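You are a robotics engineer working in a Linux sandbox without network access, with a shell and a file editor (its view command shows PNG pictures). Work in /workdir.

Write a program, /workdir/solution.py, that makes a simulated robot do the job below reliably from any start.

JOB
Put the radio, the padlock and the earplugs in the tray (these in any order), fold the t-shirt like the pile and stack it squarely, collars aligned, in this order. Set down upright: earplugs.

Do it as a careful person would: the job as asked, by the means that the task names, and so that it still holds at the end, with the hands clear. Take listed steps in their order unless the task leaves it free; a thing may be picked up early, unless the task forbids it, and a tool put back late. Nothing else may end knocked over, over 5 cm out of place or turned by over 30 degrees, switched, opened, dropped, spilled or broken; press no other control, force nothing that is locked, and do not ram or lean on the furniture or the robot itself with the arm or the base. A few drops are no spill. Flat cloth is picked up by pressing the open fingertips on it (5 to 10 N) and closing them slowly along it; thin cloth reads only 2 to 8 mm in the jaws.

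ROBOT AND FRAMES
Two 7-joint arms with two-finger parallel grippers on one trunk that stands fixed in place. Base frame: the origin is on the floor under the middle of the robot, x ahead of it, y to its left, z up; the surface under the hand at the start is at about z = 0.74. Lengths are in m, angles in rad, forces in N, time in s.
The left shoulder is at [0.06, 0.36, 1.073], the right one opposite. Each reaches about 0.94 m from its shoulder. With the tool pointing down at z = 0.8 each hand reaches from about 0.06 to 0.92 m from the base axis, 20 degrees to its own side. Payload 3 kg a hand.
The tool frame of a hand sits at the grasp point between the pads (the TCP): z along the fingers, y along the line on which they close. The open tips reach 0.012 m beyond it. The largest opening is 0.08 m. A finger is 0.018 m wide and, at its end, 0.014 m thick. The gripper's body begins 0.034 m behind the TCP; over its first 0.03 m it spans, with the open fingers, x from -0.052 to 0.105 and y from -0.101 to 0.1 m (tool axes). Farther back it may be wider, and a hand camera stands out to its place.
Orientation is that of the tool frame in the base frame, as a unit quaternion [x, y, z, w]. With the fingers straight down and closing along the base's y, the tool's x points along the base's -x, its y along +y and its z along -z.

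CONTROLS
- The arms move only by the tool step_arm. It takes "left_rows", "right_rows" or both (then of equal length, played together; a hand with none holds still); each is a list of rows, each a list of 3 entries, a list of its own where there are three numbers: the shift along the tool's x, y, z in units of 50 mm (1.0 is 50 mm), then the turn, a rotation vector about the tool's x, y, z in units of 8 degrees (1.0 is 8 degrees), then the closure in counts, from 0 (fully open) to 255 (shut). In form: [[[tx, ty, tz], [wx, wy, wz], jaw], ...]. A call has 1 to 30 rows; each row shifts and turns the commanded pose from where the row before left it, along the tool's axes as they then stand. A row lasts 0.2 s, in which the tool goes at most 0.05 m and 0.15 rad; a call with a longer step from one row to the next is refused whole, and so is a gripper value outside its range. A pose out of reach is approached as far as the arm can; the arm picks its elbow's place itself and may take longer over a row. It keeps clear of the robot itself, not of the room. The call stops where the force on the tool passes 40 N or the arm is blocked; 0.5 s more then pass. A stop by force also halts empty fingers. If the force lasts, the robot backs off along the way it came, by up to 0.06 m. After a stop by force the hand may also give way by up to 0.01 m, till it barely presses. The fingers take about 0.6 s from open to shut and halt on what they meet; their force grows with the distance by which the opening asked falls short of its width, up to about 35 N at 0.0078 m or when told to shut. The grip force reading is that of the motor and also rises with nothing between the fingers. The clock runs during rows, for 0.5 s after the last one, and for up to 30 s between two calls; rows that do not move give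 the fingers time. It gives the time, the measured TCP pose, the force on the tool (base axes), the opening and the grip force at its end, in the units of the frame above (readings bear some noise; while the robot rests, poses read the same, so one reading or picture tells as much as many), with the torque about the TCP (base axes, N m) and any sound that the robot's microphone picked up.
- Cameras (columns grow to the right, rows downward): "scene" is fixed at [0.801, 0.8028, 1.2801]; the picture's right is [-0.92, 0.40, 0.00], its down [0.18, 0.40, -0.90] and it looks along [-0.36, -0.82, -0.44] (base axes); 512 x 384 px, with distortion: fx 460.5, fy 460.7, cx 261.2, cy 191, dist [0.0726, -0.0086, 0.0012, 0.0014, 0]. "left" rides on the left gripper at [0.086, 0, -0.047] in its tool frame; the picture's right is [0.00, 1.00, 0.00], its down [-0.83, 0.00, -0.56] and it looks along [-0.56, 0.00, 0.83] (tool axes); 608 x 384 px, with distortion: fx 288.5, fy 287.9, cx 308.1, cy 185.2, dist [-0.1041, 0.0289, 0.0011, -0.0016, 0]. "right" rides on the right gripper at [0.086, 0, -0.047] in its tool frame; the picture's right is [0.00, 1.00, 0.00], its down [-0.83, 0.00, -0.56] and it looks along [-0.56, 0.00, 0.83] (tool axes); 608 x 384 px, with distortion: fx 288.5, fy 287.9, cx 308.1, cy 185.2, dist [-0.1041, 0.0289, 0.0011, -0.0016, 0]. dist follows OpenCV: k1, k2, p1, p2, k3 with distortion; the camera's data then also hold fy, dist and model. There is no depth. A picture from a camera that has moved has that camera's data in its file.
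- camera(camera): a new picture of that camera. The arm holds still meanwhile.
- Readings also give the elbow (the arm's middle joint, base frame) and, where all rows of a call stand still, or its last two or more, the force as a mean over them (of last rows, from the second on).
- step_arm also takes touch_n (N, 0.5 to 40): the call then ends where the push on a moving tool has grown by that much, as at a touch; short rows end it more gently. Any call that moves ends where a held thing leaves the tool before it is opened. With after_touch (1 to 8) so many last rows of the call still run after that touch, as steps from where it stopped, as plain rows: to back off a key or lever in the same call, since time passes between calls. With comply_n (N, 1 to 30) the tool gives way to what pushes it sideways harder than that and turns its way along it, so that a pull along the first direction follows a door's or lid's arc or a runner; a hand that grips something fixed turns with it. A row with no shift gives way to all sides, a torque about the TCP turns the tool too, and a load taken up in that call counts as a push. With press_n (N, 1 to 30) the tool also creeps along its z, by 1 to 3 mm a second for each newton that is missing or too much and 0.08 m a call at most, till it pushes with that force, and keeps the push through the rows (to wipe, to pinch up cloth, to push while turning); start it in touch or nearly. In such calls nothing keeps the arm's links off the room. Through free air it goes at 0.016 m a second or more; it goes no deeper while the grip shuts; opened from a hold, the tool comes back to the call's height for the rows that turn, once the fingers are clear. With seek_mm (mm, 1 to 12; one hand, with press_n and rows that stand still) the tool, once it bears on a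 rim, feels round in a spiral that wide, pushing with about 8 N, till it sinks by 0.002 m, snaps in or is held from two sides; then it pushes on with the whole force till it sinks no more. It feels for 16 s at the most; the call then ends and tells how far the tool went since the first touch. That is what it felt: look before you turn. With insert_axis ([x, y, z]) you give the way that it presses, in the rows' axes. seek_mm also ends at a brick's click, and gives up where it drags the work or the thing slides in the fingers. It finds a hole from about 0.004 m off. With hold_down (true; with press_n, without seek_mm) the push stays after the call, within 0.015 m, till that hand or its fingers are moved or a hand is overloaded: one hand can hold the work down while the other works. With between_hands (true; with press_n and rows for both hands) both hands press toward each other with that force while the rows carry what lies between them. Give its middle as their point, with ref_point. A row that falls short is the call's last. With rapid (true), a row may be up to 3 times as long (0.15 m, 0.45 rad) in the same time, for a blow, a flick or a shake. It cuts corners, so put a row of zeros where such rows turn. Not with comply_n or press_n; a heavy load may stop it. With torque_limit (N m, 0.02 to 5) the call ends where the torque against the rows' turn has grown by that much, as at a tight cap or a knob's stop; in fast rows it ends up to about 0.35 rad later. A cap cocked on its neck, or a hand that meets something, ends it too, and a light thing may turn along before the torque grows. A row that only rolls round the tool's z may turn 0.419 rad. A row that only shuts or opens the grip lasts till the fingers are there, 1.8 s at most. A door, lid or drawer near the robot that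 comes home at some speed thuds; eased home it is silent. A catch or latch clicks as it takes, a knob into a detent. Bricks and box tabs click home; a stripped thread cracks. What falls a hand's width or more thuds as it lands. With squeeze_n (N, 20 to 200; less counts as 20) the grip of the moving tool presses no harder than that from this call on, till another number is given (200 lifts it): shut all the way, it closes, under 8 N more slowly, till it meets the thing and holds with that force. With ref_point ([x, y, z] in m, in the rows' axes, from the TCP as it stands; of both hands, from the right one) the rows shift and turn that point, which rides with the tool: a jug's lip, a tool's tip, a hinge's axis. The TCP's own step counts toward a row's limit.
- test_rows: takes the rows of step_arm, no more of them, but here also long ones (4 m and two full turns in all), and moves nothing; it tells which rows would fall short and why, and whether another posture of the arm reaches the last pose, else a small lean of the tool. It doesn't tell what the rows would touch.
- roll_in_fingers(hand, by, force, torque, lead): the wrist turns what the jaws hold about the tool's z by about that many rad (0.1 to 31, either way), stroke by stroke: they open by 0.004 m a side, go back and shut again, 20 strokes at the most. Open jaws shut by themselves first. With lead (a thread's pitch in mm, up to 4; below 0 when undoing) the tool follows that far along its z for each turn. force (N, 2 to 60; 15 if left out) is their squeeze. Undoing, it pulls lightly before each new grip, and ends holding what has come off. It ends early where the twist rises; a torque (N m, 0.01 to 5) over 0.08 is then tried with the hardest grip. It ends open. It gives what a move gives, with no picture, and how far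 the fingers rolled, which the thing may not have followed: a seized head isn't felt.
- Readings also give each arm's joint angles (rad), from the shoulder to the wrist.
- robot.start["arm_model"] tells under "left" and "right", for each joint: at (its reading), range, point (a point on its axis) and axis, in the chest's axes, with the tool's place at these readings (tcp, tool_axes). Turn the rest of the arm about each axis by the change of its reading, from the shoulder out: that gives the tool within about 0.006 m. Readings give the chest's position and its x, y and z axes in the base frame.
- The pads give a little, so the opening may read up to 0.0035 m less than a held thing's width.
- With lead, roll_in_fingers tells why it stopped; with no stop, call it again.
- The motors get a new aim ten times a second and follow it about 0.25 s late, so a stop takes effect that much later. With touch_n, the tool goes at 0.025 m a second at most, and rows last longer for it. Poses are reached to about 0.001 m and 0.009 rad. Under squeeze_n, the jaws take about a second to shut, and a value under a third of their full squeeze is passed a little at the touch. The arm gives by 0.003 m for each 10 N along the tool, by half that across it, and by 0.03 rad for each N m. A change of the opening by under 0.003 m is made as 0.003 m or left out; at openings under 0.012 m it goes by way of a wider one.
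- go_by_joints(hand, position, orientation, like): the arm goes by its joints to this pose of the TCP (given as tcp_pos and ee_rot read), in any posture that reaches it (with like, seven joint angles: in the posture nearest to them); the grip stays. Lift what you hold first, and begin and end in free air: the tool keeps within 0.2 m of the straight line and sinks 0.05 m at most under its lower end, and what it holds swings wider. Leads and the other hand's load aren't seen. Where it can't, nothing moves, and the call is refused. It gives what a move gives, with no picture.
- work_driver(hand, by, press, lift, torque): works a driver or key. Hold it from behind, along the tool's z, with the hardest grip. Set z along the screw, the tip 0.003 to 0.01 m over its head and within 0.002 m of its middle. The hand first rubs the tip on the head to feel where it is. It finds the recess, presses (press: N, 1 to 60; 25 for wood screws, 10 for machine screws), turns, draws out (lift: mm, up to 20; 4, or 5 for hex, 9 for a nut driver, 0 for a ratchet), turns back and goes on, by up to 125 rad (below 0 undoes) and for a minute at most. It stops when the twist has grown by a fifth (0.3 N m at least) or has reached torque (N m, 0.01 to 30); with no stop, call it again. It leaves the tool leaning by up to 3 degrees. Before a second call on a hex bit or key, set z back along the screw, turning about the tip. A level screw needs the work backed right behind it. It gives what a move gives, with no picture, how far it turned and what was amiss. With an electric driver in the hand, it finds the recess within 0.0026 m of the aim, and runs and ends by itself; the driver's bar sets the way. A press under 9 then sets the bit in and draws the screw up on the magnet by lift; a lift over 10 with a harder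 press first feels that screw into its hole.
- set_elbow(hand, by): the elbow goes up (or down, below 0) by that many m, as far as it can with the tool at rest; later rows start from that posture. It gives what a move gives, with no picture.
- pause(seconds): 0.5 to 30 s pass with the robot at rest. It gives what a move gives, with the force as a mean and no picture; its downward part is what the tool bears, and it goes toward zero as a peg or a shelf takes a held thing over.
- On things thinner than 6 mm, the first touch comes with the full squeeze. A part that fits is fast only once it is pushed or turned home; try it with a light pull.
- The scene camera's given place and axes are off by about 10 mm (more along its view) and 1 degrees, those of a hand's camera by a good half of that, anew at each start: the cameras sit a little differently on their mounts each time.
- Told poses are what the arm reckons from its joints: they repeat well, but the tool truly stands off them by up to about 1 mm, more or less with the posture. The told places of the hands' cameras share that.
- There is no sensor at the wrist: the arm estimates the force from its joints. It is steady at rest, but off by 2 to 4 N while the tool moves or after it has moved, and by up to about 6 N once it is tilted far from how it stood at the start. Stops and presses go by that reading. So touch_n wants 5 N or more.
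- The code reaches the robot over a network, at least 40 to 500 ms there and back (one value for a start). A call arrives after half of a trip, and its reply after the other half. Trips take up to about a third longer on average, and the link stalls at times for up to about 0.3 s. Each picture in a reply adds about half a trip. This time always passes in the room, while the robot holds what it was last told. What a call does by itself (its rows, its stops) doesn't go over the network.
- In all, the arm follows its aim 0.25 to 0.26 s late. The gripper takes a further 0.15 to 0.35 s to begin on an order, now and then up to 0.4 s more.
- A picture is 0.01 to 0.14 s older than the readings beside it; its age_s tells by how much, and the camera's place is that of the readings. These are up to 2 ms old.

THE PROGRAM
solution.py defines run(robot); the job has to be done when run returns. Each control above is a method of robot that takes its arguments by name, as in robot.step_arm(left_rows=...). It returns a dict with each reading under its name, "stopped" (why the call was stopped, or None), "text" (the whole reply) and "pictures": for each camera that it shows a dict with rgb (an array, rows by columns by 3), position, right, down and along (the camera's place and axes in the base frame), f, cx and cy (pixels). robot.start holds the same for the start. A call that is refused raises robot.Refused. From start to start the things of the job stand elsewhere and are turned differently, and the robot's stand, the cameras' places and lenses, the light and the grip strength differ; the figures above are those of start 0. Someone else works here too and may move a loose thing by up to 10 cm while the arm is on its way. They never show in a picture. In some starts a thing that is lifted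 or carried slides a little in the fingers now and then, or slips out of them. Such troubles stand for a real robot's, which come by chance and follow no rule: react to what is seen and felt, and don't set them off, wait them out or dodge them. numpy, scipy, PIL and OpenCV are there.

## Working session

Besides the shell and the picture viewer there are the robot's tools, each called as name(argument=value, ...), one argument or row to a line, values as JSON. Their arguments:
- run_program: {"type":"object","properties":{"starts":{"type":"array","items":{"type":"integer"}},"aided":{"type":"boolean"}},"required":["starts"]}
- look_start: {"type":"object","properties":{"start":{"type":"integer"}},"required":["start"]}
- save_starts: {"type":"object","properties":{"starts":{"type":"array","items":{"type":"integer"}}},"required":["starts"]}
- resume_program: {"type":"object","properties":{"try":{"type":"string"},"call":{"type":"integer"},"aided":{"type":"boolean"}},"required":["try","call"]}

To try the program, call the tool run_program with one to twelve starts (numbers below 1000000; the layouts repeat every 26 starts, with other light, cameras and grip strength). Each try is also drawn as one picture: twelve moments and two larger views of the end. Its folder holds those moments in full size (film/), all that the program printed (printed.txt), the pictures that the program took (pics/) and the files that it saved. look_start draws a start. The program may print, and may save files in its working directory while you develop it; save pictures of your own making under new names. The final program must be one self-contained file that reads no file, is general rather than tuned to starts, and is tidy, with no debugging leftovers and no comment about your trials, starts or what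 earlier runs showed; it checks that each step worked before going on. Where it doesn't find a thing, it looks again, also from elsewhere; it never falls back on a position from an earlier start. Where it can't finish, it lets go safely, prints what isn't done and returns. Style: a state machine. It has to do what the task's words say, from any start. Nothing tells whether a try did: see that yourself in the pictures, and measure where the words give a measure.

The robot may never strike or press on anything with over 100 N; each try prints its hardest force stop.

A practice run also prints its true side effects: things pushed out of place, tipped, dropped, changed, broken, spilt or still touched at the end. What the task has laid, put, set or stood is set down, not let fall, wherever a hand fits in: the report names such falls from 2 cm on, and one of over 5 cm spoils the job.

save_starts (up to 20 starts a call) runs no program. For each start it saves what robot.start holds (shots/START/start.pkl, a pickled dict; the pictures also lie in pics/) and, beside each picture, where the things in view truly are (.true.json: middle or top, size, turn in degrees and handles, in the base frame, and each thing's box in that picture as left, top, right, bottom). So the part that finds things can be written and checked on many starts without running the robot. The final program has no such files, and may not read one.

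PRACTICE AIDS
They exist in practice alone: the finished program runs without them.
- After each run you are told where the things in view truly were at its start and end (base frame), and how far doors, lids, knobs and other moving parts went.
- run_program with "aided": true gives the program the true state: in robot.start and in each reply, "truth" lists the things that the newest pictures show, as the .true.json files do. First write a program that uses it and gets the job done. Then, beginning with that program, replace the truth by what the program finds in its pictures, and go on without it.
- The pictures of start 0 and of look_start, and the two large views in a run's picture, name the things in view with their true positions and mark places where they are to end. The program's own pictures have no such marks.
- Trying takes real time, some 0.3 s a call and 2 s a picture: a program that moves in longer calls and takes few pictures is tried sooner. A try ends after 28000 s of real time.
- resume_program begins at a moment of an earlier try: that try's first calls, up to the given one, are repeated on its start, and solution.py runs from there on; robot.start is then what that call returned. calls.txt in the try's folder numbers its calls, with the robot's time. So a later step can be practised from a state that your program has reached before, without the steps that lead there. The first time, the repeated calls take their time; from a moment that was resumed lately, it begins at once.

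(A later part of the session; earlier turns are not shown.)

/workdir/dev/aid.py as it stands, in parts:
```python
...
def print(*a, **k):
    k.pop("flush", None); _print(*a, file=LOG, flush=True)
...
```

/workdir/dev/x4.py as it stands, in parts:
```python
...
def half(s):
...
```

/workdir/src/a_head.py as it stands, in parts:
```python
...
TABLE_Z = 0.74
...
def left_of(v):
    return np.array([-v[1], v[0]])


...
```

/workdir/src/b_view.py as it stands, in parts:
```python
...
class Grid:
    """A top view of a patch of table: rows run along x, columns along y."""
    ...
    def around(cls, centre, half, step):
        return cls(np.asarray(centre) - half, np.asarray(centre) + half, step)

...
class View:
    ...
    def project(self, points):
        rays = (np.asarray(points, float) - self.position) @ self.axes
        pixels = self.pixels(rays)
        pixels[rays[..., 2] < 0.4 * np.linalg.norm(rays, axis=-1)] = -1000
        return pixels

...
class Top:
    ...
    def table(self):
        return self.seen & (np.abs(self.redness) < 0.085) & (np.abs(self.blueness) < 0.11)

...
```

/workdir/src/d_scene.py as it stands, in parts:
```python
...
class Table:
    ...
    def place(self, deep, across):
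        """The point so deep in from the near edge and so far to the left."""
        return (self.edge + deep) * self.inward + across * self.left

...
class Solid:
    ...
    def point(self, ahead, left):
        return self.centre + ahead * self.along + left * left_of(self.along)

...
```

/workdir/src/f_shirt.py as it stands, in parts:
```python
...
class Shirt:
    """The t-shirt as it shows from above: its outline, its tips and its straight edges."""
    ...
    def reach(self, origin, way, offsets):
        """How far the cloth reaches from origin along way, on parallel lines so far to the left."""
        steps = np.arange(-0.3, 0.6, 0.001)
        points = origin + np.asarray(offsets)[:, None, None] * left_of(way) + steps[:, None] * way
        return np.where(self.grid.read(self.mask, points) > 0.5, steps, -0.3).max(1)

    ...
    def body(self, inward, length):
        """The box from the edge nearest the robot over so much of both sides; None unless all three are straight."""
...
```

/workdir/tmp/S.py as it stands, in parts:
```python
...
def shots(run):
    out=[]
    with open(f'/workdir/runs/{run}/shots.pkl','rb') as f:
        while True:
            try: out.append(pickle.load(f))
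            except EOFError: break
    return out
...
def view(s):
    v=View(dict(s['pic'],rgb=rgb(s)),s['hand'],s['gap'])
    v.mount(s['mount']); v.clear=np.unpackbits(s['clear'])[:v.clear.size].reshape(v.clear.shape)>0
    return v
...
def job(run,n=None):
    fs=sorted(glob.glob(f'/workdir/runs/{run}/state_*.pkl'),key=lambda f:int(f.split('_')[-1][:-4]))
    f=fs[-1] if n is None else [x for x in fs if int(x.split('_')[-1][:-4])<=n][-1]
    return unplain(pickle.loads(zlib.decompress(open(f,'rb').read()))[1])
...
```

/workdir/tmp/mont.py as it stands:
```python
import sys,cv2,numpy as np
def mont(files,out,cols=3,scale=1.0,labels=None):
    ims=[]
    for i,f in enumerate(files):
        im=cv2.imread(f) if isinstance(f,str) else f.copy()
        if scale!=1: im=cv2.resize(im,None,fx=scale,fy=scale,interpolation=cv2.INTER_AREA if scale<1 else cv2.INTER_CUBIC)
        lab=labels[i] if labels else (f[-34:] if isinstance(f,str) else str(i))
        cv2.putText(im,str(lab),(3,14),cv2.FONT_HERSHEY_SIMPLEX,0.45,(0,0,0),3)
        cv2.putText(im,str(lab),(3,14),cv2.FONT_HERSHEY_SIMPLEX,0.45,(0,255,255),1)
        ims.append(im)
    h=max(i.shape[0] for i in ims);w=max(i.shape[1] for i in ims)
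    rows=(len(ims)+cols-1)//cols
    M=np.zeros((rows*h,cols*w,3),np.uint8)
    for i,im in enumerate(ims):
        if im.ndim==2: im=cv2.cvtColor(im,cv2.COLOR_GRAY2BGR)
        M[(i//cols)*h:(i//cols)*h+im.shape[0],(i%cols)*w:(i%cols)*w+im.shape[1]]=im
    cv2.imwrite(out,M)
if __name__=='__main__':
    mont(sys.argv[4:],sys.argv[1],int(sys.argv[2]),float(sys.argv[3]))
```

View /workdir/tmp/a.png

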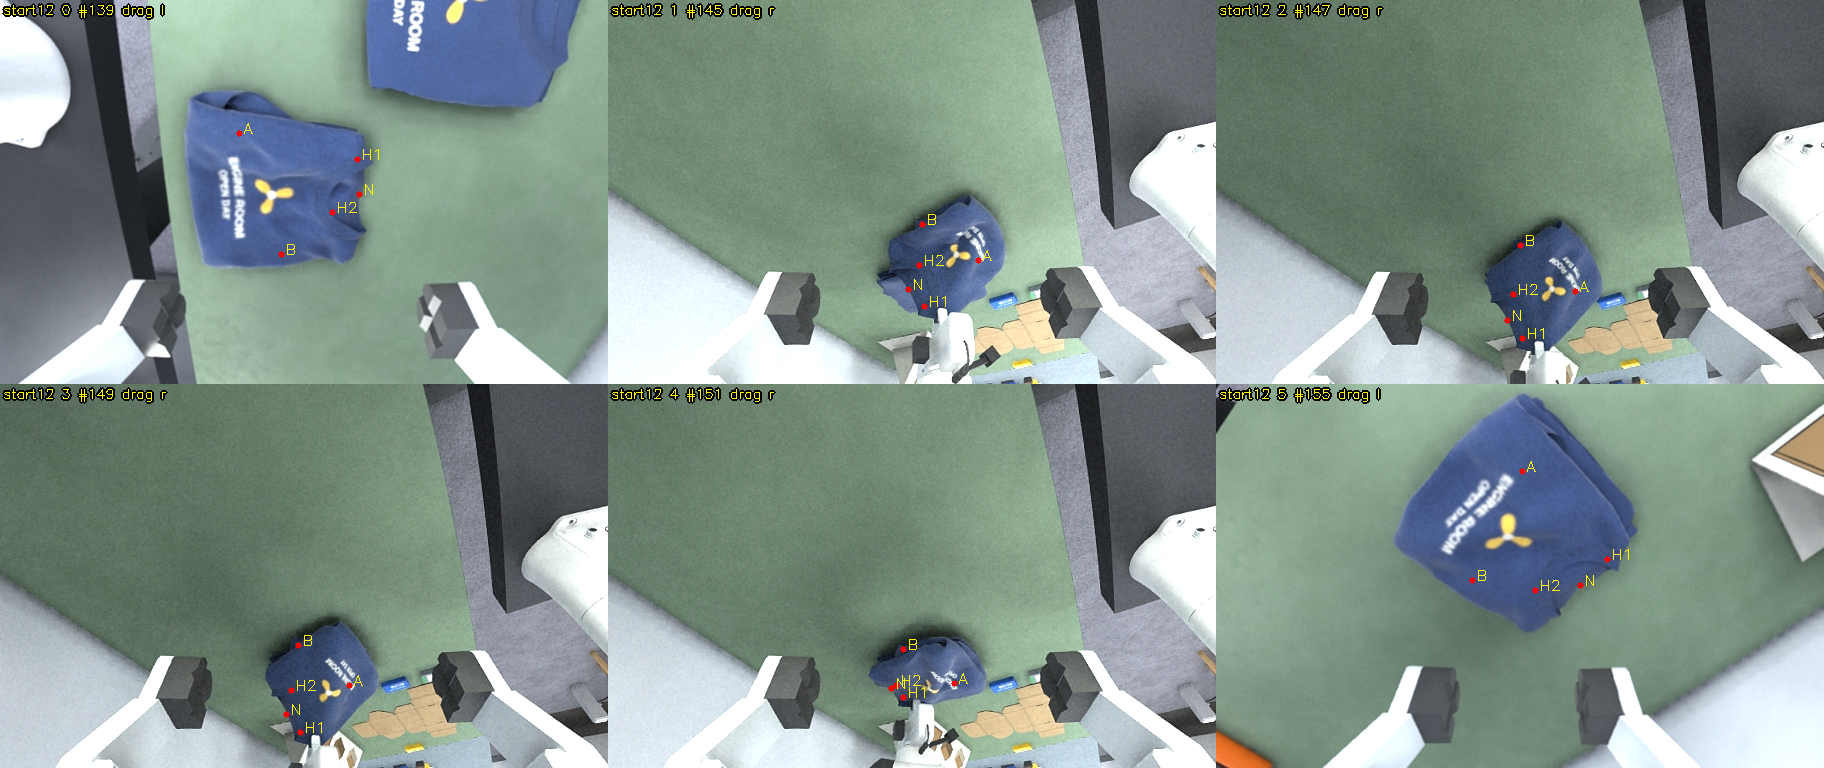

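```bash
cd /workdir && export PYTHONPATH=$PYTHONPATH:tmp; cat tmp/L.py tmp/k1.py; cat > tmp/v4.py <<'EOF'
from S import *
ims=[]
for r,st in (('010_start1','sides'),('010_start12','sides'),('010_start18','sides'),('010_start12','half')):
    j=job(r); S=[x for x in shots(r) if x['state']==st and x['hand']!='scene'][:2]
    sh=Shirt([view(x) for x in S],j.table,j.table.place(0.28,0),[j.tray,j.pile])
    box=sh.body(j.table.inward,0.24)
    o=box.point(-box.half[0],0)
    A=np.arange(0.01,0.48,0.02)
    print(r,st,box.half*2); print(A); print(sh.reach(o,left_of(box.along),-A)); print(sh.reach(o,-left_of(box.along),A))
    print('end',sh.reach(o,box.along,np.arange(-0.12,0.121,0.015)))
    g=Grid.around(box.centre,0.3,0.001)
    pts=np.dstack([g.xy,np.full(g.shape,TABLE_Z+0.004)]); v=view(S[0])
    im=cv2.remap(v.rgb,v.project(pts).astype(np.float32),None,cv2.INTER_CUBIC)[::-1,::-1,::-1]
    ims.append(cv2.convertScaleAbs(im,alpha=1.8))
cv2.imwrite('tmp/a.png',np.vstack([np.hstack(ims[:2]),np.hstack(ims[2:])]))
EOF
python3 tmp/v4.py
```

```text
import glob,pickle,sys,os
sys.path.insert(0,'/workdir/tmp')
from mont import mont
exec(''.join(open(f).read() for f in sorted(glob.glob('/workdir/src/*.py'))))
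np.set_printoptions(precision=3,suppress=True,linewidth=170)
TR=pickle.load(open('/workdir/tmp/truth.pkl','rb'))
def toprgb(v,g,h=0.0,gain=1.0):
    p=v.project(np.dstack([g.xy,np.full(g.shape,TABLE_Z+h)])).astype(np.float32)
    m=cv2.remap(v.rgb,p,None,cv2.INTER_LINEAR)[...,::-1]
    return cv2.convertScaleAbs(np.ascontiguousarray(m[::-1,::-1]),alpha=gain)
def px(g,xy):
    c=g.cell(np.asarray(xy)[...,:2]);return np.stack([g.shape[1]-1-c[...,1],g.shape[0]-1-c[...,0]],-1).round().astype(np.int32)
def dot(im,g,xy,col=(0,0,255),r=3):
    for p in px(g,xy).reshape(-1,2): cv2.circle(im,tuple(map(int,p)),r,col,-1)
def poly(im,g,xy,col=(0,255,255),closed_=True): cv2.polylines(im,[px(g,xy)],closed_,col,1)
from L import *
def apart(a,b): return (np.linalg.norm(a[:,None,:3]-b[None,:,:3],axis=-1)-a[:,None,3]-b[None,:,3]).min()
EDGE={0:.44,4:.44,8:.44,15:.44,18:.49,19:.49,3:.34,16:.34,22:.34,25:.29,12:.24,17:.24}
for n in range(26):
    if n==21: continue
    st=pickle.load(open(f'shots/{n}/start.pkl','rb'));T=TR[n]
    class R: start=st;Refused=KeyError
    b=Body(R);edge=EDGE.get(n,.39)
    tl=T['tray']['centre'][1]+0.1
    if 'pile_top' not in T: print(n,'no pile');continue
    pc=np.array(T['pile_top']['centre'][:2]);pa=math.radians(T['pile_top']['yaw']+90)
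    pr=rectangle(pc,pa,(0.11,0.1))[:,1].min()
    yc=np.clip(0,tl+0.24,pr-0.24)
    M=np.array([max(edge+0.035,0.36),yc]);s=f"{n:2d} edge {edge} pile {pc.round(2)} {math.degrees(pa):4.0f} strip {tl:.2f}..{pr:.2f} yc {yc:.2f}"
    for sg in (1,-1):
        best=[]
        for fh in HANDS:
            nh=OTHER[fh]
            for fy,ny,ft,nt in itertools.product((-SIDE[fh]*math.pi,0),(0,),(0,0.5*SIDE[fh]),(0,0.5*SIDE[nh])):
                B={};lean=0
                for h,y,tw,(d,a) in ((fh,fy,ft,(0.385,0.185)),(nh,ny,nt,(0.02,0.145))):
                    r=a-0.1;arm=b.arms[h];P=[arm.leaned(pose(M+(d,sg*(0.1+r*math.cos(t))),0.016+0.8*r*math.sin(t),y)) for t in np.linspace(0,math.pi,5)]
                    if h==fh: lean=max(np.hypot(p[4],p[5]) for p in P);roll=max(abs(p[5]) for p in P)
                    q=arm.posture(P[0],tw);bs=[]
                    for p in P:
                        r_=None if q is None else arm.advance(q,p)
                        if r_ is None: bs=None;break
                        q=r_[0];bs.append(r_[1])
                    B[h]=bs
                if None in B.values(): continue
                room=min(b.room(x,()) for h in B for x in B[h])
                best.append((min(apart(x,y) for x,y in zip(*B.values())),lean,fh[0],round(fy,1),ft,nt,room,roll))
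        for fh in 'lr':
            c=[x for x in best if x[2]==fh and x[6]>0.0]
            if c:
                x=max(c,key=lambda x:min(x[0],0.06)-0.01*(abs(x[4])+abs(x[5])));s+=f" | {fh} gap {x[0]:.2f} lean {x[1]:.2f} roll {x[7]:.2f} t{x[4]:.1f},{x[5]:.1f}"
            else: s+=f" | {fh} -"
        s+=' ||'
    print(s)
010_start1 sides [0.467 0.352]
[0.01 0.03 0.05 0.07 0.09 0.11 0.13 0.15 0.17 0.19 0.21 0.23 0.25 0.27 0.29 0.31 0.33 0.35 0.37 0.39 0.41 0.43 0.45 0.47]
[ 0.16   0.174  0.173  0.174  0.173  0.175  0.176  0.177  0.178  0.179  0.179  0.178  0.179  0.204  0.212  0.212  0.214  0.221  0.216  0.21   0.177  0.139  0.093 -0.3  ]
[ 0.182  0.179  0.178  0.176  0.177  0.176  0.175  0.177  0.176  0.175  0.174  0.173  0.175  0.21   0.22   0.228  0.235  0.247  0.25   0.222  0.182  0.134  0.065 -0.3  ]
end [0.434 0.439 0.444 0.447 0.452 0.456 0.465 0.461 0.455 0.452 0.453 0.454 0.461 0.466 0.453 0.443 0.438]
010_start12 sides [0.471 0.35 ]
[0.01 0.03 0.05 0.07 0.09 0.11 0.13 0.15 0.17 0.19 0.21 0.23 0.25 0.27 0.29 0.31 0.33 0.35 0.37 0.39 0.41 0.43 0.45 0.47]
[0.17  0.171 0.168 0.173 0.174 0.176 0.175 0.176 0.175 0.176 0.175 0.175 0.176 0.177 0.194 0.201 0.204 0.205 0.203 0.202 0.197 0.158 0.107 0.069]
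[0.174 0.172 0.173 0.174 0.175 0.176 0.175 0.175 0.176 0.177 0.178 0.177 0.178 0.178 0.207 0.206 0.217 0.212 0.206 0.197 0.19  0.153 0.09  0.039]
end [0.439 0.446 0.45  0.455 0.46  0.466 0.471 0.46  0.455 0.458 0.458 0.46  0.469 0.465 0.458 0.451 0.445]
010_start18 sides [0.462 0.354]
[0.01 0.03 0.05 0.07 0.09 0.11 0.13 0.15 0.17 0.19 0.21 0.23 0.25 0.27 0.29 0.31 0.33 0.35 0.37 0.39 0.41 0.43 0.45 0.47]
[ 0.176  0.178  0.175  0.177  0.176  0.176  0.177  0.177  0.176  0.178  0.177  0.178  0.178  0.177  0.184  0.211  0.232  0.235  0.246  0.23   0.219  0.185  0.138 -0.3  ]
[ 0.175  0.177  0.178  0.176  0.177  0.177  0.178  0.176  0.177  0.176  0.176  0.177  0.177  0.176  0.21   0.217  0.227  0.238  0.243  0.226  0.194  0.155  0.006 -0.3  ]
end [0.435 0.435 0.435 0.432 0.432 0.437 0.443 0.445 0.45  0.45  0.449 0.451 0.458 0.462 0.46  0.457 0.453]
010_start12 half [0.472 0.209]
[0.01 0.03 0.05 0.07 0.09 0.11 0.13 0.15 0.17 0.19 0.21 0.23 0.25 0.27 0.29 0.31 0.33 0.35 0.37 0.39 0.41 0.43 0.45 0.47]
[0.084 0.088 0.092 0.096 0.099 0.105 0.108 0.11  0.111 0.114 0.114 0.115 0.117 0.12  0.122 0.125 0.128 0.128 0.129 0.127 0.126 0.125 0.123 0.087]
[0.094 0.094 0.095 0.096 0.096 0.097 0.103 0.108 0.109 0.109 0.11  0.106 0.103 0.099 0.098 0.095 0.091 0.088 0.084 0.081 0.077 0.072 0.067 0.034]
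end [-0.3    0.246  0.347  0.423  0.459  0.464  0.472  0.468  0.461  0.46   0.461  0.462  0.465  0.47   0.469  0.462  0.455]
```

```bash
cd /workdir && ls && wc -l src/* dev/* && cat build.sh && cat src/a_head.py src/b_view.py
```

```text
__pycache__
build.sh
dev
pics
runs
shots
solution.py
src
start0
tmp
   123 src/a_head.py
   235 src/b_view.py
   259 src/c_arm.py
   239 src/d_scene.py
   120 src/e_items.py
    75 src/f_shirt.py
   277 src/j_job.py
    80 dev/aid.py
   114 dev/base.py
    36 dev/cam.py
    83 dev/dbg.py
    28 dev/e1.py
    16 dev/e2.py
    77 dev/e3.py
    11 dev/x1.py
   174 dev/x2.py
   192 dev/x3.py
   178 dev/x4.py
    66 dev/x5.py
    21 dev/x6.py
  2404 total
#!/bin/bash
# build.sh [extra python appended after the dev hooks] ; build.sh final
cd /workdir
if [ "$1" = final ]; then cat src/*.py > solution.py; else cat src/*.py dev/dbg.py > solution.py; for a in "$@"; do if [ -f "$a" ]; then cat "$a"; else echo "$a"; fi >> solution.py; done; fi
python3 -m py_compile solution.py && echo built
"""Put the radio, padlock and earplugs in the tray, then fold the t-shirt and stack it on the pile."""
import itertools
import math
import time
from collections import Counter

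import cv2
import numpy as np
from scipy import ndimage
from scipy.optimize import least_squares, minimize
from scipy.spatial.transform import Rotation

HANDS = ("left", "right")
OTHER = {"left": "right", "right": "left"}
SIDE = {"left": 1.0, "right": -1.0}
TABLE_Z = 0.74
UP = np.array([0.0, 0.0, 1.0])
FINGERS_DOWN = np.diag([-1.0, 1.0, -1.0])
QUARTER = math.pi / 2


class Trouble(Exception):
    """A step could not be carried out."""


# ---------------------------------------------------------------- geometry

def turn(vector):
    """Rotation matrix of a rotation vector."""
    x, y, z = vector
    angle = math.sqrt(x * x + y * y + z * z)
    if angle < 1e-15:
        return np.eye(3)
    k = np.array([[0.0, -z, y], [z, 0.0, -x], [-y, x, 0.0]]) / angle
    return np.eye(3) + math.sin(angle) * k + (1 - math.cos(angle)) * (k @ k)


def turn_vector(matrix):
    return Rotation.from_matrix(matrix).as_rotvec()


def wrap(angle, period=2 * math.pi):
    return (angle + period / 2) % period - period / 2


def heading(angle):
    return np.array([math.cos(angle), math.sin(angle)])


def angle_of(v):
    return math.atan2(v[1], v[0])


def unit(v):
    return np.asarray(v, float) / max(np.linalg.norm(v), 1e-9)


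def left_of(v):
    return np.array([-v[1], v[0]])


def at(xy, height):
    """The point over xy at a height above the table."""
    return np.array([xy[0], xy[1], TABLE_Z + height])


def pose(xy, height, yaw=0.0, pitch=0.0, roll=0.0):
    """Fingers down, the camera looking along yaw; pitch swings the fingers the way it looks, roll to its left."""
    return np.array([xy[0], xy[1], TABLE_Z + height, yaw, pitch, roll])


def raised(p, height):
    """The same pose at another height above the table."""
    return np.r_[p[:2], TABLE_Z + height, p[3:]]


def tool_axes(p):
    return turn((0, 0, p[3])) @ turn((p[5], -p[4], 0)) @ FINGERS_DOWN


def rectangle(centre, angle, half):
    along = heading(angle)
    return np.array([centre + i * half[0] * along + j * half[1] * left_of(along)
                     for i, j in ((1, 1), (-1, 1), (-1, -1), (1, -1))])


def disk(radius):
    r = max(1, int(round(radius)))
    return cv2.getStructuringElement(cv2.MORPH_ELLIPSE, (2 * r + 1, 2 * r + 1))


def opened(mask, radius):
    return cv2.morphologyEx(mask.astype(np.uint8), cv2.MORPH_OPEN, disk(radius)) > 0


def closed(mask, radius):
    return cv2.morphologyEx(mask.astype(np.uint8), cv2.MORPH_CLOSE, disk(radius)) > 0


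def grown(mask, radius):
    return cv2.distanceTransform((~mask).astype(np.uint8), cv2.DIST_L2, 5) <= radius + 0.01


def shrunk(mask, radius):
    return ~grown(~mask, radius)


def filled(mask):
    outlines, _ = cv2.findContours(mask.astype(np.uint8), cv2.RETR_EXTERNAL, cv2.CHAIN_APPROX_SIMPLE)
    return cv2.drawContours(np.zeros(mask.shape, np.uint8), outlines, -1, 1, cv2.FILLED) > 0


def hull(mask):
    outline = cv2.convexHull(cv2.findNonZero(mask.astype(np.uint8)))
    return cv2.fillConvexPoly(np.zeros(mask.shape, np.uint8), outline, 1) > 0


def blobs(mask, least=1):
    """The connected parts of a mask with at least so many pixels, largest first."""
    count, labels, stats, _ = cv2.connectedComponentsWithStats(mask.astype(np.uint8))
    order = sorted(range(1, count), key=lambda i: -stats[i, cv2.CC_STAT_AREA])
    return [labels == i for i in order if stats[i, cv2.CC_STAT_AREA] >= least]


# ---------------------------------------------------------------- pictures

class Grid:
    """A top view of a patch of table: rows run along x, columns along y."""

    def __init__(self, low, high, step):
        self.low, self.step = np.array(low, float), step
        xs, ys = (np.arange(low[i], high[i], step) for i in (0, 1))
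        self.xy = np.stack(np.meshgrid(xs, ys, indexing="ij"), -1)
        self.shape = self.xy.shape[:2]

    @classmethod
    def around(cls, centre, half, step):
        return cls(np.asarray(centre) - half, np.asarray(centre) + half, step)

    def cell(self, xy):
        return (np.asarray(xy) - self.low) / self.step

    def read(self, field, xy, outside=0.0):
        cells = np.moveaxis(self.cell(xy).reshape(-1, 2), -1, 0)
        values = ndimage.map_coordinates(field.astype(np.float32, copy=False), cells, order=1, cval=outside)
        return values.reshape(np.shape(xy)[:-1])

    def area(self, mask):
        return float(mask.sum()) * self.step ** 2

    def fill(self, polygon):
        mask = np.zeros(self.shape, np.uint8)
        cv2.fillPoly(mask, [np.round(self.cell(polygon)[:, ::-1] * 16).astype(np.int32)], 1, shift=4)
        return mask > 0

    def outline(self, mask):
        """The outer contour of a blob, anticlockwise, as table coordinates."""
        found, _ = cv2.findContours(mask.astype(np.uint8), cv2.RETR_EXTERNAL, cv2.CHAIN_APPROX_NONE)
        points = self.low + max(found, key=len)[:, 0, ::-1] * self.step
        return points if cv2.contourArea(points.astype(np.float32), True) > 0 else points[::-1]

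    def depth(self, mask):
        """Signed distance to the mask's border, positive inside."""
        inside = cv2.distanceTransform(mask.astype(np.uint8), cv2.DIST_L2, 5)
        outside = cv2.distanceTransform((~mask).astype(np.uint8), cv2.DIST_L2, 5)
        return np.clip(np.where(mask, inside - 0.5, 0.5 - outside) * self.step, -2, 2).astype(np.float32)


class View:
    """A hand camera's picture with its lens model and its colours relative to the table's green."""

    def __init__(self, picture, hand, gap=0.08, green=None):
        self.hand = hand
        self.rgb = np.ascontiguousarray(picture["rgb"])
        u, _, vt = np.linalg.svd(np.array([picture[k] for k in ("right", "down", "along")], float).T)
        self.told = np.array(picture["position"], float), u @ vt
        self.mount(np.zeros(6))
        self.lens = np.array([[picture["f"], 0, picture["cx"]],
                              [0, picture.get("fy", picture["f"]), picture["cy"]], [0, 0, 1.0]])
        self.dist = np.array(picture.get("dist", np.zeros(5)), float)
        self.clear = ~self.fingers(gap)
        self.colour = self.log_colour(self.rgb)
        self.green = self.table_colour(green)

    def mount(self, error):
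        """Apply the shift and turn by which the camera sits off its told place."""
        self.position = self.told[0] + self.told[1] @ error[:3]
        self.axes = self.told[1] @ turn(error[3:])

    def fingers(self, gap):
        mask = np.zeros(self.rgb.shape[:2], np.uint8)
        mount = np.array([[0, -0.827, -0.562], [1, 0, 0], [0, -0.562, 0.827]])
        for side in (-1, 1):
            corners = [(x, side * (gap / 2 + y), z) for x in (-0.017, 0.017)
                       for y, z in ((-0.007, 0.018), (0.022, 0.018), (-0.007, -0.015), (0.02, -0.04), (0.047, -0.04))]
            rays = (np.array(corners) - (0.086, 0, -0.047)) @ mount
            cv2.fillConvexPoly(mask, cv2.convexHull(self.pixels(rays).astype(np.int32)), 1)
        return mask > 0

    @staticmethod
    def log_colour(rgb):
        """Red over green, blue over green and brightness, all as logarithms."""
        log = np.log(cv2.GaussianBlur(rgb.astype(np.float32), (0, 0), 0.8) + 4)
        return np.stack([log[..., 0] - log[..., 1], log[..., 2] - log[..., 1], log.mean(-1)], -1)

    def hide(self, points):
        """Mark what lies behind the body that these points span as not seen."""
        pixels = self.project(points)
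        pixels = pixels[pixels[:, 0] != -1000].astype(np.int32)
        if len(pixels) > 2:
            self.clear &= cv2.fillConvexPoly(np.zeros(self.clear.shape, np.uint8), cv2.convexHull(pixels), 1) == 0

    def hide_ball(self, centre, radius):
        sight = unit(centre - self.position)
        side = unit(np.cross(sight, self.axes[:, 1]))
        self.hide([centre + radius * turn(a * sight) @ side for a in np.arange(12) * math.pi / 6])

    def table_colour(self, fallback):
        red, blue = self.colour[..., 0], self.colour[..., 1]
        guess = self.clear & (red < -0.06) & (red > -0.4) & (blue < -0.06) & (blue > -0.45)
        if guess.sum() < 4000:
            return np.array([-0.16, -0.18, 4.5]) if fallback is None else fallback
        return np.median(self.colour[guess], 0)

    def pixels(self, rays):
        depth = np.maximum(rays[..., 2], 1e-3)
        x, y = rays[..., 0] / depth, rays[..., 1] / depth
        r2 = np.minimum(x * x + y * y, 3.0)
        k1, k2, p1, p2, k3 = self.dist
        gain = 1 + r2 * (k1 + r2 * (k2 + r2 * k3))
        u = x * gain + 2 * p1 * x * y + p2 * (r2 + 2 * x * x)
        v = y * gain + p1 * (r2 + 2 * y * y) + 2 * p2 * x * y
        return np.stack([u * self.lens[0, 0] + self.lens[0, 2], v * self.lens[1, 1] + self.lens[1, 2]], -1)

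    def project(self, points):
        rays = (np.asarray(points, float) - self.position) @ self.axes
        pixels = self.pixels(rays)
        pixels[rays[..., 2] < 0.4 * np.linalg.norm(rays, axis=-1)] = -1000
        return pixels

    def top(self, grid, height=0.0, within=True):
        """The picture as seen from above, as if everything lay at one height."""
        return Top(self, grid, height, within)


class Top:
    """A view laid onto a grid, with masks of the colours that matter."""

    def __init__(self, view, grid, height, within):
        self.view, self.grid, self.height = view, grid, height
        points = np.dstack([grid.xy, np.full(grid.shape, TABLE_Z + height)])
        pixels = view.project(points).astype(np.float32)
        self.seen = (cv2.remap(view.clear.astype(np.float32), pixels, None, cv2.INTER_LINEAR) > 0.99) & within
        colour = cv2.remap(view.colour, pixels, None, cv2.INTER_LINEAR) - view.green.astype(np.float32)
        self.redness, self.blueness, self.light = np.moveaxis(colour, -1, 0)

    @property
    def table(self):
        return self.seen & (np.abs(self.redness) < 0.085) & (np.abs(self.blueness) < 0.11)

    @property
    def blue(self):
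        return self.seen & (self.blueness - self.redness > 0.27) & (self.blueness > 0.25)

    @property
    def orange(self):
        return self.seen & (self.redness > 0.55) & (self.blueness < -0.2)

    @property
    def red(self):
        return self.seen & (self.redness > 0.48) & (self.blueness > -0.05)

    @property
    def yellow(self):
        return self.seen & (self.redness > 0.17) & (self.redness < 0.55) & (self.blueness < -0.3)

    @property
    def grey(self):
        return (self.seen & (self.blueness > 0.1) & (self.redness > 0.04) & (self.redness < 0.4)
                & (self.blueness - self.redness < 0.22))


def radio_mask(top):
    """Dull grey blobs, made whole across the display, which is as green as the table."""
    step = top.grid.step
    plain = top.seen & ~top.table & ~grown(top.blue | top.yellow | top.seen & (top.redness > 0.45), 2)
    mask = np.zeros_like(plain)
    for part in blobs(closed(opened(closed(plain, 0.002 / step), 0.006 / step), 0.019 / step), 0.001 / step ** 2):
        if np.median(top.light[part]) < 0.15 and top.grey[part].mean() > 0.4:
            mask |= hull(part) if top.grid.area(part) < 0.009 else part
    return mask


def padlock_mask(top):
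    """Red with what it encloses; in the tray, whose glow reddens other things, only strong red counts."""
    red = top.red & ((top.redness > 0.75) | ~grown(opened(top.orange, 2), 0.02 / top.grid.step))
    return filled(closed(red, 0.013 / top.grid.step))


def earplugs_mask(top):
    return filled(closed(top.yellow, 0.004 / top.grid.step))


def tray_mask(top):
    return filled(closed(top.orange, 0.004 / top.grid.step))


def table_pattern(top):
    """The faint mottling of the bare table, and where it can be seen."""
    bare = shrunk(closed(top.table, 1), 5)
    weight = bare.astype(np.float32)

    def mean(sigma):
        return cv2.GaussianBlur(top.light * weight, (0, 0), sigma) / (cv2.GaussianBlur(weight, (0, 0), sigma) + 1e-4)

    fine = mean(1.0) - 2 * mean(5.0) + mean(7.0)
    return np.clip(fine, -0.015, 0.015) * weight, bare


def calibrate(views, grid):
    """Find how each hand's camera sits off its told place, by matching the table's mottling between views."""
    patterns = [table_pattern(v.top(grid)) for v in views]
    size, slack, matches = 32, 9, []
    for (i, (first, first_ok)), (j, (second, second_ok)) in itertools.combinations(enumerate(patterns), 2):
        both = first_ok & second_ok
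        for r in range(slack, grid.shape[0] - size - slack, size // 2):
            for c in range(slack, grid.shape[1] - size - slack, size // 2):
                if both[r:r + size, c:c + size].mean() < 0.7:
                    continue
                score = cv2.matchTemplate(second[r - slack:r + size + slack, c - slack:c + size + slack],
                                          first[r:r + size, c:c + size], cv2.TM_CCOEFF_NORMED)
                a, b = np.unravel_index(score.argmax(), score.shape)
                if score[a, b] < 0.4 or not (0 < a < 2 * slack and 0 < b < 2 * slack):
                    continue
                peak = [(lo - hi) / (2 * (lo + hi - 2 * score[a, b]) - 1e-9)
                        for lo, hi in ((score[a - 1, b], score[a + 1, b]), (score[a, b - 1], score[a, b + 1]))]
                here = grid.xy[r, c] + (size - 1) / 2 * grid.step
                matches.append((i, j, *here, *(here + (np.array([a, b]) - slack + peak) * grid.step), score[a, b]))
    if len(matches) < 12:
        return {h: np.zeros(6) for h in HANDS}
    matches = np.array(matches)
    pairs = matches[:, :2].astype(int)
    spots = np.dstack([matches[:, 2:6].reshape(-1, 2, 2), np.full(pairs.shape, TABLE_Z)])
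    origins, frames = np.array([v.position for v in views]), np.array([v.axes for v in views])
    rays = np.einsum("nka,nkab->nkb", spots - origins[pairs], frames[pairs])
    spread = np.tile([0.004] * 3 + [0.008] * 3, 2)

    def misfit(x):
        error = dict(zip(HANDS, (x * spread).reshape(2, 6)))
        origin = np.array([v.told[0] + v.told[1] @ error[v.hand][:3] for v in views])[pairs]
        way = np.einsum("nkab,nkb->nka", np.array([v.told[1] @ turn(error[v.hand][3:]) for v in views])[pairs], rays)
        hits = origin[..., :2] + way[..., :2] * ((TABLE_Z - origin[..., 2]) / way[..., 2])[..., None]
        gap = (hits[:, 0] - hits[:, 1]) / 0.0015
        return np.r_[(gap * matches[:, 6:] / (1 + (gap ** 2).sum(1, keepdims=True)) ** 0.3).ravel(), 0.7 * x]

    x = least_squares(misfit, np.zeros(12), loss="soft_l1").x
    return dict(zip(HANDS, (x * spread).reshape(2, 6)))
```

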